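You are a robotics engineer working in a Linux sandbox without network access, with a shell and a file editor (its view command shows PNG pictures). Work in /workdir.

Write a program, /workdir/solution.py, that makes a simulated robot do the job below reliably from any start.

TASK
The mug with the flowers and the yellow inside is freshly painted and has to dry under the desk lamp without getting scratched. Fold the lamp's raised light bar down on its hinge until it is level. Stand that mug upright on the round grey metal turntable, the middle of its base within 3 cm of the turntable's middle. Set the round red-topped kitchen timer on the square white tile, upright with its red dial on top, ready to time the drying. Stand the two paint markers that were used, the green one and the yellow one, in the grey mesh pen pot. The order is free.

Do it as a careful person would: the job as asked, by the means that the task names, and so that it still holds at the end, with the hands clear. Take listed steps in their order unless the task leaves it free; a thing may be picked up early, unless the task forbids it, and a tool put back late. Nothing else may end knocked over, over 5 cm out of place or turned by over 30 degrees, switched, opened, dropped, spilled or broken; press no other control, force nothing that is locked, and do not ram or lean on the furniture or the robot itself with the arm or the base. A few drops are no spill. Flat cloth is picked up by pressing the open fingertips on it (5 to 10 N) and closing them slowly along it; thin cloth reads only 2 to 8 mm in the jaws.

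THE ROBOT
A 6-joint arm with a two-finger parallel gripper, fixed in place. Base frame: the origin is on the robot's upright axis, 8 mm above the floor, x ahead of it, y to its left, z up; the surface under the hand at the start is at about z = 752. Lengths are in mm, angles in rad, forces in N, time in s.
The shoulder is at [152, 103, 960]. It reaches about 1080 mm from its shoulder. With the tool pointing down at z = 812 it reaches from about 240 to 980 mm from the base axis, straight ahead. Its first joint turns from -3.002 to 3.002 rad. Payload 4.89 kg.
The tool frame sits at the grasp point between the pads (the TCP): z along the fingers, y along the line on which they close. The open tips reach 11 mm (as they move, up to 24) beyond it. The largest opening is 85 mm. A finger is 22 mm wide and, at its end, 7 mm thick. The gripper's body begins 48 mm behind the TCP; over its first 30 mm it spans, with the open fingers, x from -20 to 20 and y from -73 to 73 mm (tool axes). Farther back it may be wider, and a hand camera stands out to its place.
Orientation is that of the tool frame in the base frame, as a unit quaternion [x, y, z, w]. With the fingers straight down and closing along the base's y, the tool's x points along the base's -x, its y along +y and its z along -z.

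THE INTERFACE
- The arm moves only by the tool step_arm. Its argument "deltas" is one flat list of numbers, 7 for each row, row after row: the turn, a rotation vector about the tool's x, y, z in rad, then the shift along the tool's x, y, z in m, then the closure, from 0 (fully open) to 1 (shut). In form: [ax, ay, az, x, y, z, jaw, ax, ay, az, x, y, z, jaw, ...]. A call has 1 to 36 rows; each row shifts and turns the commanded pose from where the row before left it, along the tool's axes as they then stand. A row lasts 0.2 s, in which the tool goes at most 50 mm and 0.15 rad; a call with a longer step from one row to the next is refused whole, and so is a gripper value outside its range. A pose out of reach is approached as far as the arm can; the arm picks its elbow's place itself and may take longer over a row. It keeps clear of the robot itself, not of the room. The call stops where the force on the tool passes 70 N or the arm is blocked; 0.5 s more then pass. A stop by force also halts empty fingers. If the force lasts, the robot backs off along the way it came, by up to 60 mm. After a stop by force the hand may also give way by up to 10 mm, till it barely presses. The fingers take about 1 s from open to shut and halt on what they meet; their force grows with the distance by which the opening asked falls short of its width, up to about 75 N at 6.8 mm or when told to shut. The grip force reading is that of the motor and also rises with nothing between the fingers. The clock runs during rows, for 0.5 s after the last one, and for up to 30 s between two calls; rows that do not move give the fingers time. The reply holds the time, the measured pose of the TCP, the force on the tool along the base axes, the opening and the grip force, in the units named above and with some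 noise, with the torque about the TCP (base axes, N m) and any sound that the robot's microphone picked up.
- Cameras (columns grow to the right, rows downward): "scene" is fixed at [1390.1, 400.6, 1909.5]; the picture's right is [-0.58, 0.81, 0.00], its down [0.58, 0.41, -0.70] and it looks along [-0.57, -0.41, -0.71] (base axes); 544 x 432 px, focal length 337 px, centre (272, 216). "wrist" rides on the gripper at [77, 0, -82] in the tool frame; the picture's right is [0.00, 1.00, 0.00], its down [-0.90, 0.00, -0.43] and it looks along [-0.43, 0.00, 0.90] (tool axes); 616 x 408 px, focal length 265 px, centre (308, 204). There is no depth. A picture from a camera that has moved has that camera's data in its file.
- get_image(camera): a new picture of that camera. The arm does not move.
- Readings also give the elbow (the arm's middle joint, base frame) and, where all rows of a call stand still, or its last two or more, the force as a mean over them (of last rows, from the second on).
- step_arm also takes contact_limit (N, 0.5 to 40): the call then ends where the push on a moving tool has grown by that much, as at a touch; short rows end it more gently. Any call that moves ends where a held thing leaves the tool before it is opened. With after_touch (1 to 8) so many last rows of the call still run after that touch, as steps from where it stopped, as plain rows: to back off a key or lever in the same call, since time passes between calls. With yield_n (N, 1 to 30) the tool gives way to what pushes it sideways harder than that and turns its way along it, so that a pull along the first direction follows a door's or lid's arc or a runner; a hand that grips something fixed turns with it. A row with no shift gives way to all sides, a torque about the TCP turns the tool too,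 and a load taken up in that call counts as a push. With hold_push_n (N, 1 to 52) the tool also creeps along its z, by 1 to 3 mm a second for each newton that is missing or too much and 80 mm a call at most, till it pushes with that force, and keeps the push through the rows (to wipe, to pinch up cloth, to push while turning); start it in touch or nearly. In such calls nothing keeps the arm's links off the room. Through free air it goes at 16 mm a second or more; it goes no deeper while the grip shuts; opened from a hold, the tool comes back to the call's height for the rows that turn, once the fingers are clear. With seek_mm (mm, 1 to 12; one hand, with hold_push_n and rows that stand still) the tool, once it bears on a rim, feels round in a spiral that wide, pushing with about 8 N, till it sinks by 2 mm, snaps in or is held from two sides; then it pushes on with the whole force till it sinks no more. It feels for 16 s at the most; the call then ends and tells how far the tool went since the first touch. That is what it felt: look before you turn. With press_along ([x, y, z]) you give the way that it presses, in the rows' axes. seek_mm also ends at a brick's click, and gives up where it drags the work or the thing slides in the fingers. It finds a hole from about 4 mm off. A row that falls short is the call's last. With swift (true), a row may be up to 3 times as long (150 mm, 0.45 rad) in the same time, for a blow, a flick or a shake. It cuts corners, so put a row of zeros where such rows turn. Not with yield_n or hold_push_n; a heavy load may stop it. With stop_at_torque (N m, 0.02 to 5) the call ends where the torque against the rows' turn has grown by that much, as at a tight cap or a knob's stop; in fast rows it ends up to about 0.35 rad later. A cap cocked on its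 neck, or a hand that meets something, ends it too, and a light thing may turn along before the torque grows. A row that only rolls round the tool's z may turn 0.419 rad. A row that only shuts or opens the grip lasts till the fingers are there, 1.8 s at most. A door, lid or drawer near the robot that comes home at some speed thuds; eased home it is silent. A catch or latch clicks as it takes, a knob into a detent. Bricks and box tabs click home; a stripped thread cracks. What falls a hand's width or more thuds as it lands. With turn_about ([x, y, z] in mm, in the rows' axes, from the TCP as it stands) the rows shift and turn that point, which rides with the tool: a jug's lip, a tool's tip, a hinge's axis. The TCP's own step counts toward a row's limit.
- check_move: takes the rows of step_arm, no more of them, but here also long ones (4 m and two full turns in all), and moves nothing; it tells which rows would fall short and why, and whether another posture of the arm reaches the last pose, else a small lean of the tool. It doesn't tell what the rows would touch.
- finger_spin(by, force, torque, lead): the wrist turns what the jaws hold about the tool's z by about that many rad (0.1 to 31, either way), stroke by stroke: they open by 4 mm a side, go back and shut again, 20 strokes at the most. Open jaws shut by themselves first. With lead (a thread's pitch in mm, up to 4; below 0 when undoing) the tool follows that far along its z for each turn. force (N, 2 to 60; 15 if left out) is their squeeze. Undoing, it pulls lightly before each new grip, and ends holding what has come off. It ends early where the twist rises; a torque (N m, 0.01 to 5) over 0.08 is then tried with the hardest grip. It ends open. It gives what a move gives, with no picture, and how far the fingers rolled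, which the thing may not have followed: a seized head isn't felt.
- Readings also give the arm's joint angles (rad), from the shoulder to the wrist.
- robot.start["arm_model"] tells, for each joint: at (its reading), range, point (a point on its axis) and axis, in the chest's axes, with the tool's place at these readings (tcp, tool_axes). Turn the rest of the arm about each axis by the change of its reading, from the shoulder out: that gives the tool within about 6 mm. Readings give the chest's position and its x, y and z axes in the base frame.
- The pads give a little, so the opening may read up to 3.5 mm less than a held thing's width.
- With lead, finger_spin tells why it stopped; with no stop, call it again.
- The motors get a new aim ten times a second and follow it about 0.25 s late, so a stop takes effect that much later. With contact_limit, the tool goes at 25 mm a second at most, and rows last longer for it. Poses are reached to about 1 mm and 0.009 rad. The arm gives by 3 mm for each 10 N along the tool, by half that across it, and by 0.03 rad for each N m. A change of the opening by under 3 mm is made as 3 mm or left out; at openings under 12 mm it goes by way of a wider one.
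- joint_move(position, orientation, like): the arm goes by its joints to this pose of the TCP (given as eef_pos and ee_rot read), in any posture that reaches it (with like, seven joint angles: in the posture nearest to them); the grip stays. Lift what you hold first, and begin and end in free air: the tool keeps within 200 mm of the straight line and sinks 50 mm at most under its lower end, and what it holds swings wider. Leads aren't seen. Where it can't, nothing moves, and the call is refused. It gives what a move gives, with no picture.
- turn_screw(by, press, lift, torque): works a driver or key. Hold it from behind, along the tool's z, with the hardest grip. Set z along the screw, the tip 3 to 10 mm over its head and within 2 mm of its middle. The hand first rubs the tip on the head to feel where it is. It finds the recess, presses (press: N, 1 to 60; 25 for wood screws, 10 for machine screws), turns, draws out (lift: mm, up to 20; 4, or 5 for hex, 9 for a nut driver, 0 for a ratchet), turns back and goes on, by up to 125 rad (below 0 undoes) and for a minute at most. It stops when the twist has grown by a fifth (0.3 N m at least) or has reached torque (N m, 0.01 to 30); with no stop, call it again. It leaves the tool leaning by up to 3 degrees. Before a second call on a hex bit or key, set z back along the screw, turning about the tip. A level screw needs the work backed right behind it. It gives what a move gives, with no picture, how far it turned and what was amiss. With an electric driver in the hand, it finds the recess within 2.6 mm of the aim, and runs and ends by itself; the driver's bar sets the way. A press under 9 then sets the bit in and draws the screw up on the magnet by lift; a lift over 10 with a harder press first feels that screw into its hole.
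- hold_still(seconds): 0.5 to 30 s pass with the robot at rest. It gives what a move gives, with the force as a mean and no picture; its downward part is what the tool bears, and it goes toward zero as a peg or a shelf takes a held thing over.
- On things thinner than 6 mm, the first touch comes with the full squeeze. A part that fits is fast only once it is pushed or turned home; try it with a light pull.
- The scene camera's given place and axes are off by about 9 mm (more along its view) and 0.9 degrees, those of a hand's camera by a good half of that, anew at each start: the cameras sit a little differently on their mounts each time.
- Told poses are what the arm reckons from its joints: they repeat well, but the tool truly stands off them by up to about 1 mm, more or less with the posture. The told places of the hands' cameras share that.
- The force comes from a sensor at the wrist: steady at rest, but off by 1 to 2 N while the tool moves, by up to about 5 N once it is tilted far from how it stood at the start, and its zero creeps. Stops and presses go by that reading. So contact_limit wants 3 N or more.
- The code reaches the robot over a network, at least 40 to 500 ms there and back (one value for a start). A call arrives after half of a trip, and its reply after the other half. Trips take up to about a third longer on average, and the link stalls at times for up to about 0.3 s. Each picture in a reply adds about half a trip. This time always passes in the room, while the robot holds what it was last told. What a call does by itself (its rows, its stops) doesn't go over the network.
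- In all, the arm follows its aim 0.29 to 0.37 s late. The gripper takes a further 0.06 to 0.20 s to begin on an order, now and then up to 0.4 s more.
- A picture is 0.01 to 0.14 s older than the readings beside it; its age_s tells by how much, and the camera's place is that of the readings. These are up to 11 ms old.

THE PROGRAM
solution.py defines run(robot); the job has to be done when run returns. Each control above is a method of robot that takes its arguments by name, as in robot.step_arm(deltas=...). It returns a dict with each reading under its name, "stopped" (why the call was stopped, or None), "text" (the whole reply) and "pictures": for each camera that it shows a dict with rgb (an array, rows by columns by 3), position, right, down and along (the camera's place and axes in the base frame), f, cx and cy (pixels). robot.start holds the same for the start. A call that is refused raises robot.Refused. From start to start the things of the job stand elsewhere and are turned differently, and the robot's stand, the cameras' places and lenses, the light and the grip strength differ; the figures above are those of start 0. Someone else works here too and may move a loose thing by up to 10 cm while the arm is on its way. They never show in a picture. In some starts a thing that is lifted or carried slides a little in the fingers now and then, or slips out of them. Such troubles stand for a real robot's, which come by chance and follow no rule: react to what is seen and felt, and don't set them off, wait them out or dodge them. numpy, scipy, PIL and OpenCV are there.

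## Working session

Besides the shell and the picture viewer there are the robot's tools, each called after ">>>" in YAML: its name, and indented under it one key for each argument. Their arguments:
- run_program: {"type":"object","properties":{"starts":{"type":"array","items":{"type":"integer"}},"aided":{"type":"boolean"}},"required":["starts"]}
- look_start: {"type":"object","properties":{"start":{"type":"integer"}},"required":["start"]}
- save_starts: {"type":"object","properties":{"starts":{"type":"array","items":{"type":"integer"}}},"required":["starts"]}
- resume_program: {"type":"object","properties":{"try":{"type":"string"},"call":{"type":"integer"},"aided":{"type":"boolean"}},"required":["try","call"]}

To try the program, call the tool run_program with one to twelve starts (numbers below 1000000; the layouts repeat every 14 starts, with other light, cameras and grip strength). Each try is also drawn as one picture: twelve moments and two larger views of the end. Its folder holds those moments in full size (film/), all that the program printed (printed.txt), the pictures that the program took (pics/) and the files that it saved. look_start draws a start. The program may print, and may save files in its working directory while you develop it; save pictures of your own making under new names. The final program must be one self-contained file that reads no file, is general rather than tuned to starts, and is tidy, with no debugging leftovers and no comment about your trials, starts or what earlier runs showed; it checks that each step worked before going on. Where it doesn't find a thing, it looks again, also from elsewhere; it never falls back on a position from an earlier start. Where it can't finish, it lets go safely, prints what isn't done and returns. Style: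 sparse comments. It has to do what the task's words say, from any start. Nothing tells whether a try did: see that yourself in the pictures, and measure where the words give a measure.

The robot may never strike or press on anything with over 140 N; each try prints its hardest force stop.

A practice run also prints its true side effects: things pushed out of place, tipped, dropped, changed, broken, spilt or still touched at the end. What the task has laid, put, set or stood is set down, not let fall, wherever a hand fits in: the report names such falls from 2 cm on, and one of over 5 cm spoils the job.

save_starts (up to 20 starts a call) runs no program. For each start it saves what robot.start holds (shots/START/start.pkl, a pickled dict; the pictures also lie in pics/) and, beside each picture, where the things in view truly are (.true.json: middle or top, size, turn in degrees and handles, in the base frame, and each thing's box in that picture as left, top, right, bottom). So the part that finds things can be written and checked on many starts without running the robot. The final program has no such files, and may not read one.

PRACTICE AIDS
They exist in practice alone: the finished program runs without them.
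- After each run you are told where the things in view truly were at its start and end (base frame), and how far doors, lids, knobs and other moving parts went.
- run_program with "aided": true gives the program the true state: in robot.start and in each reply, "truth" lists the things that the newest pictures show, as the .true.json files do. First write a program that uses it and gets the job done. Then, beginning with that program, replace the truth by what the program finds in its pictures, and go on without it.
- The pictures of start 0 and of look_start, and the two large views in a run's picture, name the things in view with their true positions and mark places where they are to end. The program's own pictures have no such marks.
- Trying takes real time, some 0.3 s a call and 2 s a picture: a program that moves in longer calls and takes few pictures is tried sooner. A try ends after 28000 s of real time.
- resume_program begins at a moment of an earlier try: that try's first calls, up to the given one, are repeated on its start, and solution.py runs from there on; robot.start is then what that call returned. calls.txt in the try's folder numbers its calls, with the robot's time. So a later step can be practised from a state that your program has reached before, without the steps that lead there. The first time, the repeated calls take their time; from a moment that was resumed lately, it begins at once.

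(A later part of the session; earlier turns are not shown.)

>>> run_program:
  starts: [27,46,82,101,54,42,121,60,85,96]

```text
start 27: the program ran to its end; ended at 378 s after 227 calls; force stops 0; side effects: none; picture: runs/032_start27/film.png
truly, at the start (base frame, mm): light bar of the lamp middle [751.0, -443.0, 1286.0], turned to 60.0 degrees (shut 0.0, open 60.0); daisy mug middle [927.0, 295.0, 805.0], turned -140.0 degrees; middle of the banding wheel top [902.0, 57.0, 819.0], turned -140.0 degrees; kitchen timer middle [584.0, -322.0, 774.0], turned -149.0 degrees; test tile middle [688.0, -60.0, 760.0], turned 63.0 degrees; new green paint marker middle [536.0, 26.0, 763.0], turned -140.0 degrees; pen pot middle [444.0, -211.0, 806.0], turned -53.0 degrees; yellow paint marker middle [627.0, 103.0, 763.0], turned -140.0 degrees
truly, at the end (base frame, mm): light bar of the lamp middle [814.0, -388.0, 1142.0], turned to -0.0 degrees (shut 0.0, open 60.0); daisy mug middle [917.0, 79.0, 867.0], turned -120.0 degrees; middle of the banding wheel top [902.0, 57.0, 819.0], turned -140.0 degrees; kitchen timer middle [688.0, -59.0, 780.0], turned -108.0 degrees; test tile middle [688.0, -60.0, 760.0], turned 63.0 degrees; pen pot middle [444.0, -211.0, 806.0], turned -53.0 degrees; yellow paint marker middle [447.0, -234.0, 823.0], turned -64.0 degrees
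truly, parts that move: light bar of the lamp turns from 0 (shut) to 60 (open) degrees: 60 at the start, -0 to 60 on the way, -0 at the end; dial turns from 0 (shut) to 355 (open) degrees: 0 at the start, 0 to 0 on the way, 0 at the end; wheel head turns from 0 (shut) to 360 (open) degrees: -0 at the start, -0.5 to -0 on the way, -0.5 at the end; lamp switch turns from -10 (shut) to 10 (open) degrees: 10 at the start, 10 to 10 on the way, 10 at the end
Done.

start 46: the program ran to its end; ended at 447 s after 229 calls; force stops 0; side effects: none; picture: runs/032_start46/film.png
truly, at the start (base frame, mm): light bar of the lamp middle [748.0, -327.0, 1291.0], turned to 60.0 degrees (shut 0.0, open 60.0); daisy mug middle [754.0, 409.0, 811.0], turned -135.0 degrees; middle of the banding wheel top [860.0, 183.0, 825.0], turned -135.0 degrees; kitchen timer middle [540.0, -238.0, 780.0], turned 33.0 degrees; test tile middle [658.0, 65.0, 766.0], turned 5.0 degrees; new green paint marker middle [497.0, 124.0, 769.0], turned -135.0 degrees; pen pot middle [451.0, 19.0, 812.0], turned 29.0 degrees; yellow paint marker middle [583.0, 208.0, 769.0], turned -135.0 degrees
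truly, at the end (base frame, mm): light bar of the lamp middle [806.0, -268.0, 1148.0], turned to 0.1 degrees (shut 0.0, open 60.0); daisy mug middle [873.0, 205.0, 873.0], turned -112.0 degrees; kitchen timer middle [658.0, 65.0, 786.0], turned 62.0 degrees; test tile middle [659.0, 65.0, 766.0], turned 5.0 degrees; new green paint marker middle [444.0, -3.0, 829.0], turned -87.0 degrees; pen pot middle [451.0, 19.0, 812.0], turned 29.0 degrees; yellow paint marker middle [443.0, 38.0, 829.0], turned -86.0 degrees
truly, parts that move: light bar of the lamp turns from 0 (shut) to 60 (open) degrees: 60 at the start, 0.1 to 60 on the way, 0.1 at the end; dial turns from 0 (shut) to 355 (open) degrees: 0 at the start, 0 to 0 on the way, 0 at the end; lamp switch turns from -10 (shut) to 10 (open) degrees: 10 at the start, 10 to 10 on the way, 10 at the end; wheel head turns from 0 (shut) to 360 (open) degrees: -0 at the start, -0.1 to 0.2 on the way, -0.1 at the end
Done.

start 82: the program ran to its end; ended at 570 s after 362 calls; force stops 0; side effects: none; picture: runs/032_start82/film.png
truly, at the start (base frame, mm): light bar of the lamp middle [762.0, -351.0, 1290.0], turned to 60.0 degrees (shut 0.0, open 60.0); daisy mug middle [846.0, 415.0, 809.0], turned -137.0 degrees; middle of the banding wheel top [892.0, 155.0, 823.0], turned -137.0 degrees; kitchen timer middle [643.0, -280.0, 779.0], turned -55.0 degrees; test tile middle [721.0, -6.0, 764.0], turned 33.0 degrees; new green paint marker middle [528.0, 108.0, 768.0], turned -137.0 degrees; pen pot middle [525.0, -44.0, 810.0], turned -95.0 degrees; yellow paint marker middle [616.0, 189.0, 768.0], turned -137.0 degrees
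truly, at the end (base frame, mm): light bar of the lamp middle [823.0, -294.0, 1147.0], turned to 0.2 degrees (shut 0.0, open 60.0); daisy mug middle [906.0, 175.0, 871.0], turned -117.0 degrees; kitchen timer middle [643.0, -280.0, 779.0], turned -55.0 degrees; test tile middle [721.0, -6.0, 764.0], turned 33.0 degrees; new green paint marker middle [522.0, -64.0, 827.0], turned -79.0 degrees; pen pot middle [525.0, -44.0, 810.0], turned -95.0 degrees; yellow paint marker middle [512.0, -24.0, 827.0], turned -80.0 degrees
truly, parts that move: light bar of the lamp turns from 0 (shut) to 60 (open) degrees: 60 at the start, 0.2 to 60 on the way, 0.2 at the end; dial turns from 0 (shut) to 355 (open) degrees: 0 at the start, 0 to 0 on the way, 0 at the end; lamp switch turns from -10 (shut) to 10 (open) degrees: 10 at the start, 10 to 10 on the way, 10 at the end; wheel head turns from 0 (shut) to 360 (open) degrees: -0 at the start, -0.3 to 1 on the way, 0.4 at the end
Trouble: the tile is not to be seen.
Trouble: the tile is not to be seen.
Not done: the timer on the tile.

start 101: the program ran to its end; ended at 392 s after 226 calls; force stops 0; side effects: none; picture: runs/032_start101/film.png
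truly, at the start (base frame, mm): light bar of the lamp middle [807.0, -273.0, 1288.0], turned to 60.0 degrees (shut 0.0, open 60.0); daisy mug middle [686.0, 436.0, 807.0], turned -130.0 degrees; middle of the banding wheel top [870.0, 246.0, 821.0], turned -130.0 degrees; kitchen timer middle [490.0, 55.0, 776.0], turned 13.0 degrees; test tile middle [717.0, 91.0, 762.0], turned -137.0 degrees; new green paint marker middle [515.0, 152.0, 765.0], turned -130.0 degrees; pen pot middle [404.0, -29.0, 808.0], turned -140.0 degrees; yellow paint marker middle [592.0, 244.0, 765.0], turned -130.0 degrees
truly, at the end (base frame, mm): light bar of the lamp middle [860.0, -209.0, 1144.0], turned to -0.0 degrees (shut 0.0, open 60.0); daisy mug middle [881.0, 268.0, 869.0], turned -109.0 degrees; kitchen timer middle [718.0, 91.0, 782.0], turned 22.0 degrees; test tile middle [717.0, 91.0, 762.0], turned -137.0 degrees; new green paint marker middle [385.0, -44.0, 825.0], turned -83.0 degrees; pen pot middle [404.0, -29.0, 808.0], turned -140.0 degrees; yellow paint marker middle [397.0, -50.0, 825.0], turned -83.0 degrees
truly, parts that move: light bar of the lamp turns from 0 (shut) to 60 (open) degrees: 60 at the start, 0 to 60 on the way, -0 at the end; dial turns from 0 (shut) to 355 (open) degrees: 0 at the start, 0 to 0 on the way, 0 at the end; lamp switch turns from -10 (shut) to 10 (open) degrees: 10 at the start, 10 to 10 on the way, 10 at the end; wheel head turns from 0 (shut) to 360 (open) degrees: -0 at the start, -0 to 0.5 on the way, 0.1 at the end
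Done.

start 54: the program ran to its end; ended at 395 s after 244 calls; force stops 0; side effects: none; picture: runs/032_start54/film.png
truly, at the start (base frame, mm): light bar of the lamp middle [762.0, -351.0, 1290.0], turned to 60.0 degrees (shut 0.0, open 60.0); daisy mug middle [846.0, 416.0, 809.0], turned -137.0 degrees; middle of the banding wheel top [892.0, 155.0, 823.0], turned -137.0 degrees; kitchen timer middle [643.0, -280.0, 779.0], turned -55.0 degrees; test tile middle [721.0, -6.0, 764.0], turned 33.0 degrees; new green paint marker middle [528.0, 108.0, 768.0], turned -137.0 degrees; pen pot middle [525.0, -44.0, 810.0], turned -95.0 degrees; yellow paint marker middle [616.0, 190.0, 768.0], turned -137.0 degrees
truly, at the end (base frame, mm): light bar of the lamp middle [824.0, -293.0, 1147.0], turned to 0.2 degrees (shut 0.0, open 60.0); daisy mug middle [904.0, 177.0, 871.0], turned -117.0 degrees; kitchen timer middle [722.0, -5.0, 785.0], turned -24.0 degrees; test tile middle [721.0, -6.0, 764.0], turned 33.0 degrees; new green paint marker middle [519.0, -66.0, 827.0], turned -79.0 degrees; pen pot middle [525.0, -44.0, 810.0], turned -95.0 degrees; yellow paint marker middle [518.0, -22.0, 827.0], turned -96.0 degrees
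truly, parts that move: light bar of the lamp turns from 0 (shut) to 60 (open) degrees: 60 at the start, 0.2 to 60 on the way, 0.2 at the end; dial turns from 0 (shut) to 355 (open) degrees: 0 at the start, 0 to 0.1 on the way, 0.1 at the end; lamp switch turns from -10 (shut) to 10 (open) degrees: 10 at the start, 10 to 10 on the way, 10 at the end; wheel head turns from 0 (shut) to 360 (open) degrees: -0 at the start, -0.2 to -0 on the way, -0.2 at the end
Trouble: the arm was stopped (stopped in row 3: the held thing left the tool; the commanded pose is now the measured one).
Done.

start 42: the program ran to its end; ended at 450 s after 245 calls; force stops 0; side effects: none; picture: runs/032_start42/film.png
truly, at the start (base frame, mm): light bar of the lamp middle [792.0, -369.0, 1280.0], turned to 60.0 degrees (shut 0.0, open 60.0); daisy mug middle [924.0, 400.0, 800.0], turned -136.0 degrees; middle of the banding wheel top [904.0, 141.0, 814.0], turned -136.0 degrees; kitchen timer middle [660.0, -301.0, 769.0], turned -103.0 degrees; test tile middle [743.0, 37.0, 755.0], turned 32.0 degrees; new green paint marker middle [542.0, 82.0, 758.0], turned -136.0 degrees; pen pot middle [464.0, -149.0, 801.0], turned 88.0 degrees; yellow paint marker middle [627.0, 166.0, 758.0], turned -136.0 degrees
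truly, at the end (base frame, mm): light bar of the lamp middle [850.0, -310.0, 1139.0], turned to 0.6 degrees (shut 0.0, open 60.0); daisy mug middle [916.0, 163.0, 862.0], turned -115.0 degrees; kitchen timer middle [743.0, 36.0, 775.0], turned -77.0 degrees; test tile middle [743.0, 37.0, 755.0], turned 32.0 degrees; pen pot middle [464.0, -149.0, 801.0], turned 88.0 degrees; yellow paint marker middle [464.0, -171.0, 818.0], turned -69.0 degrees
truly, parts that move: light bar of the lamp turns from 0 (shut) to 60 (open) degrees: 60 at the start, 0.6 to 60 on the way, 0.6 at the end; dial turns from 0 (shut) to 355 (open) degrees: 0 at the start, 0 to 0.2 on the way, 0.2 at the end; wheel head turns from 0 (shut) to 360 (open) degrees: -0 at the start, -0 to 1.5 on the way, 1.5 at the end; lamp switch turns from -10 (shut) to 10 (open) degrees: 10 at the start, 10 to 10 on the way, 10 at the end
Trouble: the arm was stopped (stopped in row 6: the held thing left the tool; the commanded pose is now the measured one).
Done.

start 121: the program ran to its end; ended at 389 s after 235 calls; force stops 0; side effects: none; picture: runs/032_start121/film.png
truly, at the start (base frame, mm): light bar of the lamp middle [767.0, -324.0, 1297.0], turned to 60.0 degrees (shut 0.0, open 60.0); daisy mug middle [853.0, 495.0, 817.0], turned -134.0 degrees; middle of the banding wheel top [864.0, 189.0, 831.0], turned -134.0 degrees; kitchen timer middle [685.0, -193.0, 786.0], turned 140.0 degrees; test tile middle [703.0, 64.0, 772.0], turned -39.0 degrees; new green paint marker middle [503.0, 119.0, 775.0], turned -134.0 degrees; pen pot middle [403.0, 3.0, 818.0], turned -83.0 degrees; yellow paint marker middle [586.0, 206.0, 775.0], turned -134.0 degrees
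truly, at the end (base frame, mm): light bar of the lamp middle [824.0, -264.0, 1154.0], turned to -0.0 degrees (shut 0.0, open 60.0); daisy mug middle [875.0, 213.0, 879.0], turned -111.0 degrees; middle of the banding wheel top [864.0, 189.0, 831.0], turned -134.0 degrees; kitchen timer middle [705.0, 65.0, 792.0], turned -178.0 degrees; test tile middle [703.0, 64.0, 772.0], turned -39.0 degrees; new green paint marker middle [385.0, 14.0, 835.0], turned -85.0 degrees; pen pot middle [403.0, 3.0, 818.0], turned -83.0 degrees; yellow paint marker middle [407.0, 25.0, 835.0], turned -120.0 degrees
truly, parts that move: light bar of the lamp turns from 0 (shut) to 60 (open) degrees: 60 at the start, -0 to 60 on the way, -0 at the end; dial turns from 0 (shut) to 355 (open) degrees: 0 at the start, 0 to 0.2 on the way, 0.2 at the end; lamp switch turns from -10 (shut) to 10 (open) degrees: 10 at the start, 10 to 10 on the way, 10 at the end; wheel head turns from 0 (shut) to 360 (open) degrees: -0 at the start, -0 to 0.5 on the way, 0.1 at the end
Done.

start 60: the program ran to its end; ended at 555 s after 302 calls; force stops 0; side effects: none; picture: runs/032_start60/film.png
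truly, at the start (base frame, mm): light bar of the lamp middle [748.0, -327.0, 1291.0], turned to 60.0 degrees (shut 0.0, open 60.0); daisy mug middle [754.0, 409.0, 811.0], turned -135.0 degrees; middle of the banding wheel top [860.0, 183.0, 825.0], turned -135.0 degrees; kitchen timer middle [540.0, -238.0, 780.0], turned 33.0 degrees; test tile middle [658.0, 65.0, 766.0], turned 5.0 degrees; new green paint marker middle [497.0, 124.0, 769.0], turned -135.0 degrees; pen pot middle [451.0, 19.0, 812.0], turned 29.0 degrees; yellow paint marker middle [583.0, 208.0, 769.0], turned -135.0 degrees
truly, at the end (base frame, mm): light bar of the lamp middle [808.0, -267.0, 1148.0], turned to -0.0 degrees (shut 0.0, open 60.0); daisy mug middle [871.0, 208.0, 873.0], turned -110.0 degrees; kitchen timer middle [658.0, 65.0, 786.0], turned 87.0 degrees; test tile middle [659.0, 65.0, 766.0], turned 5.0 degrees; new green paint marker middle [442.0, 39.0, 829.0], turned -92.0 degrees; pen pot middle [451.0, 19.0, 812.0], turned 29.0 degrees; yellow paint marker middle [444.0, -2.0, 829.0], turned -87.0 degrees
truly, parts that move: light bar of the lamp turns from 0 (shut) to 60 (open) degrees: 60 at the start, -0 to 60 on the way, -0 at the end; dial turns from 0 (shut) to 355 (open) degrees: 0 at the start, 0 to 0.3 on the way, 0.3 at the end; lamp switch turns from -10 (shut) to 10 (open) degrees: 10 at the start, 10 to 10 on the way, 10 at the end; wheel head turns from 0 (shut) to 360 (open) degrees: -0 at the start, -0 to 1.9 on the way, 1.9 at the end
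Trouble: the arm was stopped (stopped in row 6: the held thing left the tool; the commanded pose is now the measured one).
Trouble: the arm was stopped (stopped in row 6: the held thing left the tool; the commanded pose is now the measured one).
Done.

start 85: the program ran to its end; ended at 441 s after 236 calls; force stops 0; side effects: none; picture: runs/032_start85/film.png
truly, at the start (base frame, mm): light bar of the lamp middle [755.0, -363.0, 1298.0], turned to 60.0 degrees (shut 0.0, open 60.0); daisy mug middle [882.0, 418.0, 818.0], turned -139.0 degrees; middle of the banding wheel top [895.0, 140.0, 832.0], turned -139.0 degrees; kitchen timer middle [477.0, -36.0, 787.0], turned 16.0 degrees; test tile middle [749.0, -28.0, 773.0], turned -131.0 degrees; new green paint marker middle [529.0, 101.0, 776.0], turned -139.0 degrees; pen pot middle [677.0, 64.0, 819.0], turned -58.0 degrees; yellow paint marker middle [619.0, 180.0, 776.0], turned -139.0 degrees
truly, at the end (base frame, mm): light bar of the lamp middle [817.0, -308.0, 1156.0], turned to 0.2 degrees (shut 0.0, open 60.0); daisy mug middle [908.0, 162.0, 880.0], turned -114.0 degrees; kitchen timer middle [749.0, -29.0, 793.0], turned 19.0 degrees; test tile middle [749.0, -28.0, 773.0], turned -131.0 degrees; new green paint marker middle [676.0, 87.0, 836.0], turned -145.0 degrees; pen pot middle [677.0, 64.0, 819.0], turned -58.0 degrees; yellow paint marker middle [698.0, 66.0, 836.0], turned 164.0 degrees
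truly, parts that move: light bar of the lamp turns from 0 (shut) to 60 (open) degrees: 60 at the start, 0.2 to 60 on the way, 0.2 at the end; dial turns from 0 (shut) to 355 (open) degrees: 0 at the start, 0 to 0 on the way, 0 at the end; lamp switch turns from -10 (shut) to 10 (open) degrees: 10 at the start, 10 to 10 on the way, 10 at the end; wheel head turns from 0 (shut) to 360 (open) degrees: -0 at the start, -0.6 to -0 on the way, -0.6 at the end
Done.

start 96: the program ran to its end; ended at 387 s after 227 calls; force stops 0; side effects: none; picture: runs/032_start96/film.png
truly, at the start (base frame, mm): light bar of the lamp middle [762.0, -351.0, 1290.0], turned to 60.0 degrees (shut 0.0, open 60.0); daisy mug middle [846.0, 415.0, 809.0], turned -137.0 degrees; middle of the banding wheel top [892.0, 155.0, 823.0], turned -137.0 degrees; kitchen timer middle [643.0, -280.0, 779.0], turned -55.0 degrees; test tile middle [721.0, -6.0, 764.0], turned 33.0 degrees; new green paint marker middle [528.0, 108.0, 768.0], turned -137.0 degrees; pen pot middle [525.0, -44.0, 810.0], turned -95.0 degrees; yellow paint marker middle [616.0, 189.0, 768.0], turned -137.0 degrees
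truly, at the end (base frame, mm): light bar of the lamp middle [823.0, -294.0, 1147.0], turned to -0.0 degrees (shut 0.0, open 60.0); daisy mug middle [905.0, 177.0, 871.0], turned -117.0 degrees; kitchen timer middle [723.0, -6.0, 785.0], turned -24.0 degrees; test tile middle [721.0, -6.0, 764.0], turned 33.0 degrees; new green paint marker middle [522.0, -68.0, 827.0], turned -79.0 degrees; pen pot middle [525.0, -44.0, 810.0], turned -95.0 degrees; yellow paint marker middle [512.0, -25.0, 827.0], turned -79.0 degrees
truly, parts that move: light bar of the lamp turns from 0 (shut) to 60 (open) degrees: 60 at the start, -0 to 60 on the way, -0 at the end; dial turns from 0 (shut) to 355 (open) degrees: 0 at the start, 0 to 0.2 on the way, 0.2 at the end; lamp switch turns from -10 (shut) to 10 (open) degrees: 10 at the start, 10 to 10 on the way, 10 at the end; wheel head turns from 0 (shut) to 360 (open) degrees: -0 at the start, -0 to 0.4 on the way, 0.2 at the end
Done.
```

```bash
cd /workdir && bash keep.sh 032; ls; ls runs | tail -15; wc -l src/*.py; cat build.sh keep.sh
```

```text
build.sh
data
dev.py
edit.py
keep.sh
pics
runs
shots
solution.py
src
src_bak1
start0
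t1.py
t10.py
t11.py
t12.py
t13.py
t14.py
t15.py
t16.py
t2.py
t3.py
t4.py
t5.py
t6.py
t7.py
t8.py
t9.py
tmp
tools.py
025_start28
025_start29
025_start30
025_start31
025_start32
032_start101
032_start121
032_start27
032_start42
032_start46
032_start54
032_start60
032_start82
032_start85
032_start96
  275 src/a_core.py
  214 src/b_arm.py
  126 src/c_view.py
  355 src/d_find.py
  178 src/e_desk.py
  316 src/f_job.py
   17 src/w_debug.py
   19 src/x_common.py
  106 src/x_exp1.py
   30 src/x_exp10.py
   16 src/x_exp2.py
   55 src/x_exp3.py
   19 src/x_exp4.py
   11 src/x_exp5.py
   18 src/x_exp6.py
   21 src/x_exp7.py
   30 src/x_exp8.py
   30 src/x_exp9.py
 1836 total
cd /workdir; cat src/[a-w]_*.py > solution.py; python3 -c "import solution"; python3 -m pyflakes solution.py 2>/dev/null
cd /workdir; for d in runs/$1_start*; do s=${d##*start}; mkdir -p data/r$1_$s; cp -r $d/pics $d/*.txt data/r$1_$s/; cp $d/*.pkl data/r$1_$s/ 2>/dev/null; done
```

```bash
cd /workdir && cat src/a_core.py src/b_arm.py
```

```text
"""Sets up a painted mug to dry: mug on the turntable, timer on the tile, markers in the pot, lamp level.

Lengths are in mm and angles in rad, in the robot's base frame.
"""
import heapq
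import itertools
from contextlib import suppress
from dataclasses import dataclass
from functools import partial

import cv2
import numpy as np
from scipy import ndimage
from scipy.optimize import least_squares
from scipy.spatial.transform import Rotation

UP = np.array([0.0, 0.0, 1.0])
TOOL_DOWN = np.diag([-1.0, 1.0, -1.0])
OPEN = 85.0
TABLE_GUESS = 758.0
STILL = (0.0,) * 6
CAMERA_AT = np.array([77.0, 0.0, -82.0])
TIGHTEST_ELBOW = 2.7

MUG_R, MUG_WALL, MUG_H, MUG_HANDLE = 41.0, 5.0, 96.0, 83.0
WHEEL_R, WHEEL_H = 90.0, 62.0
TIMER_R, TIMER_H = 31.0, 60.0
TILE_HALF, TILE_H = 50.0, 6.0
POT_R, POT_H, POT_FLOOR = 40.0, 98.0, 4.0
PEN_R, PEN_FOOT, PEN_COLLAR, PEN_TOP = 6.2, 62.5, -34.0, -76.0
LAMP_BASE, POLE_H, BAR_LENGTH = (54.0, 79.0, 15.0), 385.0, 330.0
SPONGE = (45.0, 32.0, 33.0)
MARKERS = ("green marker", "yellow marker")


class Trouble(Exception):
    """A step did not work out; it may be tried again."""


class NoWay(Trouble):
    """The hand cannot get there."""


class Missing(Trouble):
    """A thing was looked for everywhere in vain."""


# ---------------------------------------------------------------- geometry

def unit(v):
    v = np.asarray(v, float)
    return v / np.linalg.norm(v, axis=-1, keepdims=True)


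def heading(angle):
    angle = np.asarray(angle, float)
    return np.stack([np.cos(angle), np.sin(angle), np.zeros_like(angle)], -1)


def bearing(v):
    return np.arctan2(v[1], v[0])


def wrap(angle):
    return (angle + np.pi) % (2 * np.pi) - np.pi


def turn(vector):
    return Rotation.from_rotvec(vector).as_matrix()


def at_height(p, z):
    return np.array([p[0], p[1], z], float)


def apart(a, b):
    return float(np.hypot(a[0] - b[0], a[1] - b[1]))


def tool_frame(yaw, tilt=0.0):
    """Fingers down and leaning by tilt toward yaw; the camera is on the side away from yaw."""
    return turn(UP * yaw) @ turn([0, -tilt, 0]) @ TOOL_DOWN


def looking(eye, target, yaw):
    """The tool pose that puts the camera at eye, with the target in the picture above the fingers."""
    R = tool_frame(yaw)
    ray, wanted = R @ unit([-0.23, 0.0, 0.97]), unit(target - eye)
    axis = np.cross(ray, wanted)
    R = turn(axis / max(np.linalg.norm(axis), 1e-9) * np.arctan2(np.linalg.norm(axis), ray @ wanted)) @ R
    return eye - R @ CAMERA_AT, R


def tip_reach(width):
    """How far the fingertips stand beyond the TCP at this opening."""
    return np.sqrt(57.2 ** 2 - (width / 2 - 5.2) ** 2) - 32.8


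def beads(a, b, radius, gap=None):
    """A row of spheres (x, y, z, radius) from a to b."""
    a, b = np.asarray(a, float), np.asarray(b, float)
    n = int(np.linalg.norm(b - a) / (gap or radius)) + 2
    return np.c_[np.linspace(a, b, n), np.full(n, radius)]


def drum_spheres(radius, height):
    """Spheres that fill an upright drum standing at the origin."""
    wall = heading(np.linspace(0, 2 * np.pi, 20, endpoint=False)) * (radius - 8)
    core = beads(UP * 0.8 * radius, UP * (height - 0.8 * radius), 0.8 * radius)
    return np.vstack([core, *(beads(p + UP * 8, p + UP * (height - 8), 10) for p in wall)])


def hand_spheres(width):
    """The gripper and its camera in the tool frame."""
    tip, half = tip_reach(width), width / 2
    crank = 0.59 - np.arcsin((half - 5.2) / 57.2)
    parts = [beads([0, 0, -100], [0, 0, -145], 42, 20), beads([77, -8, -92], [77, 8, -92], 24),
             beads([35, 0, -125], [70, 0, -105], 16)]
    parts += [beads([x, -14, -56], [x, 14, -56], 8) for x in (-12, 12)]
    for side in (-1, 1):
        for x in (-7.5, 0.0, 7.5):
            parts.append(beads([x, side * (half + 3.5), tip - 3.5], [x, side * (half + 3.5), tip - 36], 3.7, 5))
        for x in (-7, 7):
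            joint = [x, side * (half + 25), tip - 51]
            parts.append(beads([x, side * (half + 9), tip - 24], joint, 7))
            parts.append(beads(joint, [x, side * (30.6 + 31.7 * np.cos(crank)), 31.7 * np.sin(crank) - 83.5], 8))
        for x in (-13, 13):
            parts.append(beads([x, side * (half + 8), tip - 45], [x, side * 13, -78], 7))
    return np.vstack(parts)


class Kinematics:
    """Closed-form elbow-up solution for the arm, with its measures taken from the arm's own model."""

    def __init__(self, start):
        model = start["arm_model"]
        keep = [0, 1, 3, 4, 5, 6]
        point = np.array(model["point"])[keep] + np.array(start["chest position"])
        self.limits = np.array(model["range"])[keep]
        across = np.array(model["axis"][1])
        self.root = point[0]
        self.offsets = (point - self.root) @ across
        flat = point - np.outer(self.offsets, across)
        self.upper = np.linalg.norm(flat[2] - flat[1])
        self.fore = np.linalg.norm(flat[3] - flat[2])
        tcp = np.array(model["tcp"]) + np.array(start["chest position"])
        tool_z = Rotation.from_quat(start["ee_rot"]).as_matrix()[:, 2]
        self.tool = (tcp - point[4]) @ tool_z
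        self.wrist = np.linalg.norm(tcp - self.tool * tool_z - point[4])

    def solve(self, P, R):
        """For n poses: the joint angles, the room left in them (below 0: out of reach) and the arm's spheres."""
        z = R[:, :, 2]
        centre = P - self.tool * z
        rel = centre - self.root
        radius = np.maximum(np.hypot(rel[:, 0], rel[:, 1]), self.offsets[4] + 1)
        q1 = np.arctan2(rel[:, 1], rel[:, 0]) - np.arcsin(self.offsets[4] / radius)
        u, v = heading(q1), heading(q1 + np.pi / 2)
        q5 = np.arccos(np.clip((z * v).sum(1), -1, 1))
        pitch = np.arctan2((z * u).sum(1), -z[:, 2])
        link = u * np.cos(pitch)[:, None] + UP * np.sin(pitch)[:, None]
        q6 = np.arctan2((R[:, :, 1] * link).sum(1), -(R[:, :, 0] * link).sum(1))
        knuckle = centre - self.wrist * link
        out, rise = ((knuckle - self.root) * u).sum(1), knuckle[:, 2] - self.root[2]
        bend = (out ** 2 + rise ** 2 - self.upper ** 2 - self.fore ** 2) / (2 * self.upper * self.fore)
        q3 = np.arccos(np.clip(bend, -1, 1))
        q2 = np.arctan2(out, rise) - np.arctan2(self.fore * np.sin(q3), self.upper + self.fore * np.cos(q3))
        q = np.stack([q1, q2, q3, pitch + q2 + q3, q5, q6], 1)
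        room = np.minimum(q - self.limits[:, 0], self.limits[:, 1] - q).min(1)
        stretch = self.upper + self.fore - np.hypot(out, rise)
        room = np.minimum.reduce([room, stretch / 200, TIGHTEST_ELBOW - q3, np.sin(q5) - 0.3, (radius - 230) / 200])
        elbow = self.root + self.upper * (u * np.sin(q2)[:, None] + UP * np.cos(q2)[:, None])
        inner = knuckle - v * (self.offsets[4] - self.offsets[3])
        rods = [(elbow + v * self.offsets[1], elbow, 65, 3), (elbow + v * self.offsets[2], inner, 48, 9),
                (inner - 15 * v, knuckle, 48, 4), (knuckle - 15 * link, centre, 48, 4),
                (centre - 15 * z, centre + 85 * z, 46, 4)]
        spheres = [np.c_[a + (b - a) * s, np.full(len(P), r)] for a, b, r, n in rods for s in np.linspace(0, 1, n)]
        return q, room, np.stack(spheres, 1)


@dataclass
class Drum:
    """An upright round obstacle; with a wall it is an open tube."""
    top: np.ndarray
    radius: float
    wall: float = 0.0

    def distance(self, X):
        side = np.hypot(X[..., 0] - self.top[0], X[..., 1] - self.top[1]) - self.radius
        if self.wall:
            side = np.abs(side + self.wall / 2) - self.wall / 2
        above = X[..., 2] - self.top[2]
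        return np.hypot(np.maximum(side, 0), np.maximum(above, 0)) + np.minimum(np.maximum(side, above), 0)


@dataclass
class Rod:
    a: np.ndarray
    b: np.ndarray
    radius: float

    def distance(self, X):
        d = self.b - self.a
        s = np.clip((X - self.a) @ d / (d @ d), 0, 1)
        return np.linalg.norm(X - self.a - s[..., None] * d, axis=-1) - self.radius


@dataclass
class Block:
    centre: np.ndarray
    yaw: float
    half: tuple

    def distance(self, X):
        d = np.abs((X - self.centre) @ turn(UP * self.yaw)) - self.half
        return np.linalg.norm(np.maximum(d, 0), axis=-1) + np.minimum(d.max(-1), 0)


@dataclass
class Plane:
    point: np.ndarray
    normal: np.ndarray

    def distance(self, X):
        return (X - self.point) @ self.normal


def carried(spheres, P, R):
    """Spheres of the tool frame, placed at each of n poses."""
    X = np.einsum("nij,kj->nki", R, spheres[:, :3]) + P[:, None]
    return np.concatenate([X, np.broadcast_to(spheres[None, :, 3:], X.shape[:2] + (1,))], 2)


def gaps(spheres, obstacles):
    """For each obstacle, its distance from the nearest sphere."""
    return np.array([(o.distance(spheres[..., :3]) - spheres[..., 3]).min() for o in obstacles])


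def moved(pose, by):
    return pose[0] + by, pose[1]


def split_turn(p, R):
    """A tool orientation as (yaw, lean x, lean y), the yaw counted from the way to p."""
    q = Rotation.from_matrix(R @ TOOL_DOWN).as_quat()
    yaw = 2 * np.arctan2(q[2], q[3])
    ahead = bearing(p) - 0.2
    yaw = ahead + wrap(yaw - ahead)
    lean = Rotation.from_matrix(turn(-UP * yaw) @ R @ TOOL_DOWN).as_rotvec()
    return np.array([yaw, lean[0], lean[1]])


def sweep(poses, step=20.0, turn_step=0.08, ease=False):
    """Poses along straight lines through the given ones; a held upright thing stays upright."""
    Ps, Rs = [poses[0][0][None]], [poses[0][1][None]]
    for (p0, R0), (p1, R1) in zip(poses, poses[1:]):
        a0, a1 = split_turn(p0, R0), split_turn(p1, R1)
        swing = np.hypot(a1[0] - a0[0], np.linalg.norm(a1[1:] - a0[1:]))
        n = max(np.linalg.norm(p1 - p0) / step, swing / turn_step)
        if n < 1e-3:
            continue
        pace = np.ones(int(np.ceil(n)))
        if ease and n > 2:
            pace = np.r_[0.3, 0.7, pace[:-2], 0.7, 0.3]
        s = (np.cumsum(pace) / pace.sum())[:, None]
        a = a0 + (a1 - a0) * s
        Ps.append(p0 + (p1 - p0) * s)
        Rs.append(turn(a[:, :1] * UP) @ turn(np.c_[a[:, 1:], 0 * s]) @ TOOL_DOWN)
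    return np.vstack(Ps), np.vstack(Rs)


def rows_along(P, R):
    """The steps (turn, shift in m) from each pose to the next, in the tool's axes."""
    return [(*Rotation.from_matrix(R[i].T @ R[i + 1]).as_rotvec(), *(R[i].T @ (P[i + 1] - P[i]) / 1000))
            for i in range(len(P) - 1)]


# ---------------------------------------------------------------- motion

HUB = np.array([520.0, 80.0, 0.0])  # the arm is at ease above this spot


@dataclass
class Move:
    """A way to take or leave a thing: a last look from ready, then from above to pose, and off to leave."""
    cost: float
    width: float
    ready: tuple
    above: tuple
    pose: tuple
    leave: tuple


@dataclass
class Load:
    """A carried thing's spheres in the tool frame, as taken and as slid far down, and spots that it may be led by."""
    spheres: np.ndarray
    slid: np.ndarray
    spots: list


class Arm:
    """Moves the tool along planned lines and keeps the newest readings."""

    def __init__(self, robot):
        self.robot = robot
        self.kin = Kinematics(robot.start)
        self.reading = robot.start
        self.asked = OPEN
        self.load = None
        self.aim = self.pose

    @property
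    def pose(self):
        return np.array(self.reading["eef_pos"], float), Rotation.from_quat(self.reading["ee_rot"]).as_matrix()

    @property
    def width(self):
        return float(self.reading["grip_width"])

    @property
    def bears(self):
        """Whether something keeps the fingers apart."""
        return self.width > self.asked + 1.5

    def hand(self, width=None, sliding=False):
        load = [self.load.spheres, self.load.slid][:1 + sliding] if self.load else []
        return np.vstack([hand_spheres(self.width if width is None else width), *load])

    def clearances(self, poses, obstacles, hand, slack=0.06):
        """The least distance to each obstacle along the poses; far below zero where they are out of reach."""
        P, R = sweep(poses, 12.0)
        q, room, links = self.kin.solve(P, R)
        if room.min() < slack or (len(q) > 1 and np.abs(np.diff(q, axis=0)).max() > 0.6):
            return np.full(len(obstacles), -1e3)
        return np.minimum(gaps(links, obstacles) - 15, gaps(carried(hand, P, R), obstacles))

    def call(self, control, rows, **options):
        try:
            return control(deltas=[float(x) for row in rows for x in (*row, 1 - self.asked / OPEN)], **options)
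        except self.robot.Refused as refusal:
            raise NoWay(f"a move was refused ({refusal})") from refusal

    def reaches(self, poses):
        """Whether the robot itself finds the poses in reach and clear of its own body."""
        rows = rows_along(*sweep([self.aim, *poses], 150.0, 0.45))
        return not rows or "fall short" not in self.call(self.robot.check_move, rows[:36])["text"]

    def send(self, rows, **options):
        self.reading = self.call(self.robot.step_arm, rows, **options)
        if self.reading["stopped"]:
            self.aim = self.pose
        return self.reading["stopped"]

    def follow(self, poses, speed=200.0, trust=0.5, **options):
        """Goes through the poses; returns why it was stopped, if it was.

        Rows count from the commanded pose, which is tracked in self.aim; trust is how far the
        measured pose may correct it afterwards (0 while something holds the tool off its aim).
        """
        P, R = sweep([self.aim, *poses], speed * 0.2, min(0.14, speed * 0.001), ease=speed > 50)
        rows = rows_along(P, R)
        rows += [STILL] * (not options or not rows)
        for first in range(0, len(rows), 36):
            stopped = self.send(rows[first:first + 36], **options)
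            if stopped:
                return stopped
        p, Q = self.pose
        off = Rotation.from_matrix(R[-1].T @ Q).as_rotvec()
        self.aim = P[-1] + trust * (p - P[-1]), R[-1] @ turn(trust * off)
        return None

    def go(self, *poses, speed=200.0):
        for _ in range(3):
            stopped = self.follow(poses, speed)
            if stopped:
                raise Trouble(f"the arm was stopped ({stopped})")
            if np.linalg.norm(self.pose[0] - poses[-1][0]) < 3:
                return
            poses, speed = poses[-1:], 50.0
        if np.linalg.norm(self.pose[0] - poses[-1][0]) > 8:
            raise Trouble("the arm fell short of its aim")

    def shift(self, by, speed=100.0):
        self.go(moved(self.aim, by), speed=speed)

    def feel(self, pose, force, speed):
        """Moves slowly toward the pose; tells whether it touched something."""
        stopped = self.follow([pose], speed, contact_limit=force)
        if stopped and "left the tool" in stopped:
            raise Trouble("the thing slipped out of the fingers")
        return bool(stopped)

    def lower(self, pose, force, beyond=10.0, careful=8.0):
        """Feels its way down to the pose and beyond; returns how far above it the touch came, or None."""
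        slow, touch = moved(pose, UP * careful), np.inf
        for _ in range(4):
            touched = self.aim[0][2] > slow[0][2] + 4 and self.feel(slow, force, 25.0)
            if not touched and not self.feel(moved(pose, -UP * beyond), force, 10.0):
                return None
            before, touch = touch, self.pose[0][2] - pose[0][2]
            if touch < 4 or before - touch < 1.5:  # an early touch counts once it repeats
                break
        return touch

    def grip(self, width):
        self.asked = float(np.clip(width, 0, OPEN))
        self.send([STILL] * 2)

    def ways(self, goal):
        """Ways to the goal, the lowest first; a load stays low for as long as it can, and goes round things."""
        p, R = self.pose
        climbs = goal[0][2] > p[2] + 15
        if self.load and climbs:
            for share in np.arange(0.9, 0.0, -0.1):
                foot = p + share * (at_height(goal[0], p[2]) - p)
                yield [(foot, R), (at_height(foot, min(goal[0][2], p[2] + 100)), R), goal]
        yield [goal]
        if self.load and not climbs:
            for spot in sorted(self.load.spots, key=lambda spot: apart(p, spot) + apart(spot, goal[0])):
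                if apart(p, spot) + apart(spot, goal[0]) < apart(p, goal[0]) + 200:
                    yield [(at_height(spot, goal[0][2]), R), goal]
        for rise, pull in itertools.product((0, 15, *range(30, 330, 30)), (0.0, 0.3, 0.7)):
            top = max(p[2], goal[0][2]) + rise
            a, b = (at_height(end + pull * (HUB - end), top) for end in (p, goal[0]))
            yield [(a, R), (b, goal[1]), goal]

    def free_ways(self, goal, obstacles):
        """The ways that keep well clear of everything, then the tighter ones."""
        here, hand, tight = self.pose, self.hand(sliding=True), []
        margin = 18.0 if self.load else 30.0
        ends = np.minimum(*(self.clearances([pose], obstacles, hand, 0.01) for pose in (here, goal)))
        for way in self.ways(goal):
            room = self.clearances([here, *way], obstacles, hand, 0.01)
            lack = (np.minimum(margin, ends - 1) - room).max()
            if room.min() > -100 and lack <= 0:
                yield way
            elif room.min() > -100 and (room >= np.minimum(8, ends - 2)).all():
                tight.append((lack, way))
        yield from (way for _, way in sorted(tight, key=lambda item: item[0]))

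    def travel(self, goal, obstacles, then=()):
        """Goes to the goal by a free way, from whose end the poses in then can be reached."""
        for way in itertools.islice(self.free_ways(goal, obstacles), 6):
            if self.reaches([*way, *then]):
                return self.go(*way, speed=130.0 if self.load else 230.0)
        raise NoWay("there is no free way")

    def ranked(self, moves, obstacles, enough):
        """The moves that leave the hand room, best first: clearance, up to enough, is traded against cost."""
        queue = sorted((move.cost - enough, i, False, move) for i, move in enumerate(moves))
        while queue:
            _, i, measured, move = heapq.heappop(queue)
            if measured:
                yield move
                continue
            room = min(self.clearances([move.ready, move.above], obstacles, self.hand(move.width, sliding=True)).min(),
                       self.clearances([move.above, move.pose], obstacles, self.hand(move.width)).min(),
                       self.clearances([move.pose, move.leave], obstacles, hand_spheres(move.width)).min(), enough)
            if room > 1.5:
                heapq.heappush(queue, (move.cost - room, i, True, move))

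    def begin(self, moves, obstacles):
        """Goes to where the first of the moves that can be made begins, and returns that move."""
        for move in itertools.islice(moves, 8):
            if not self.load and self.asked != move.width:
                self.grip(move.width)
            with suppress(NoWay):
                self.travel(move.ready, obstacles, [move.above, move.pose, move.leave])
                return move
        raise NoWay("there is no room for the hand")

    def viewpoint(self, target, distance, obstacles, side=None):
        """A free pose from which the camera sees the target, as nearly from above (or from that side) as may be."""
        ahead, hand = bearing(target), self.hand()
        options = []
        for slant, way, yaw in itertools.product(np.arange(0.1, 1.1, 0.15), *[(0.0, 0.6, -0.6, 1.2, -1.2)] * 2):
            ray = heading(ahead + way) * np.sin(slant) - UP * np.cos(slant)
            cost = slant + 0.05 * abs(way) + 0.1 * abs(yaw)
            if side is not None:
                cost = abs(slant - 0.55) + abs(way - side) + 0.1 * abs(yaw - way)
            options.append((cost, ray, ahead + yaw))
        for _, ray, yaw in sorted(options, key=lambda option: option[0]):
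            eye = target - ray * distance
            pose = looking(eye, target, yaw)
            sight = beads(eye, target - ray * 130, 12)
            if self.clearances([pose], obstacles, hand).min() > 30 and gaps(sight, obstacles).min() > 0:
                return pose
        raise NoWay("there is no place to look from")
```

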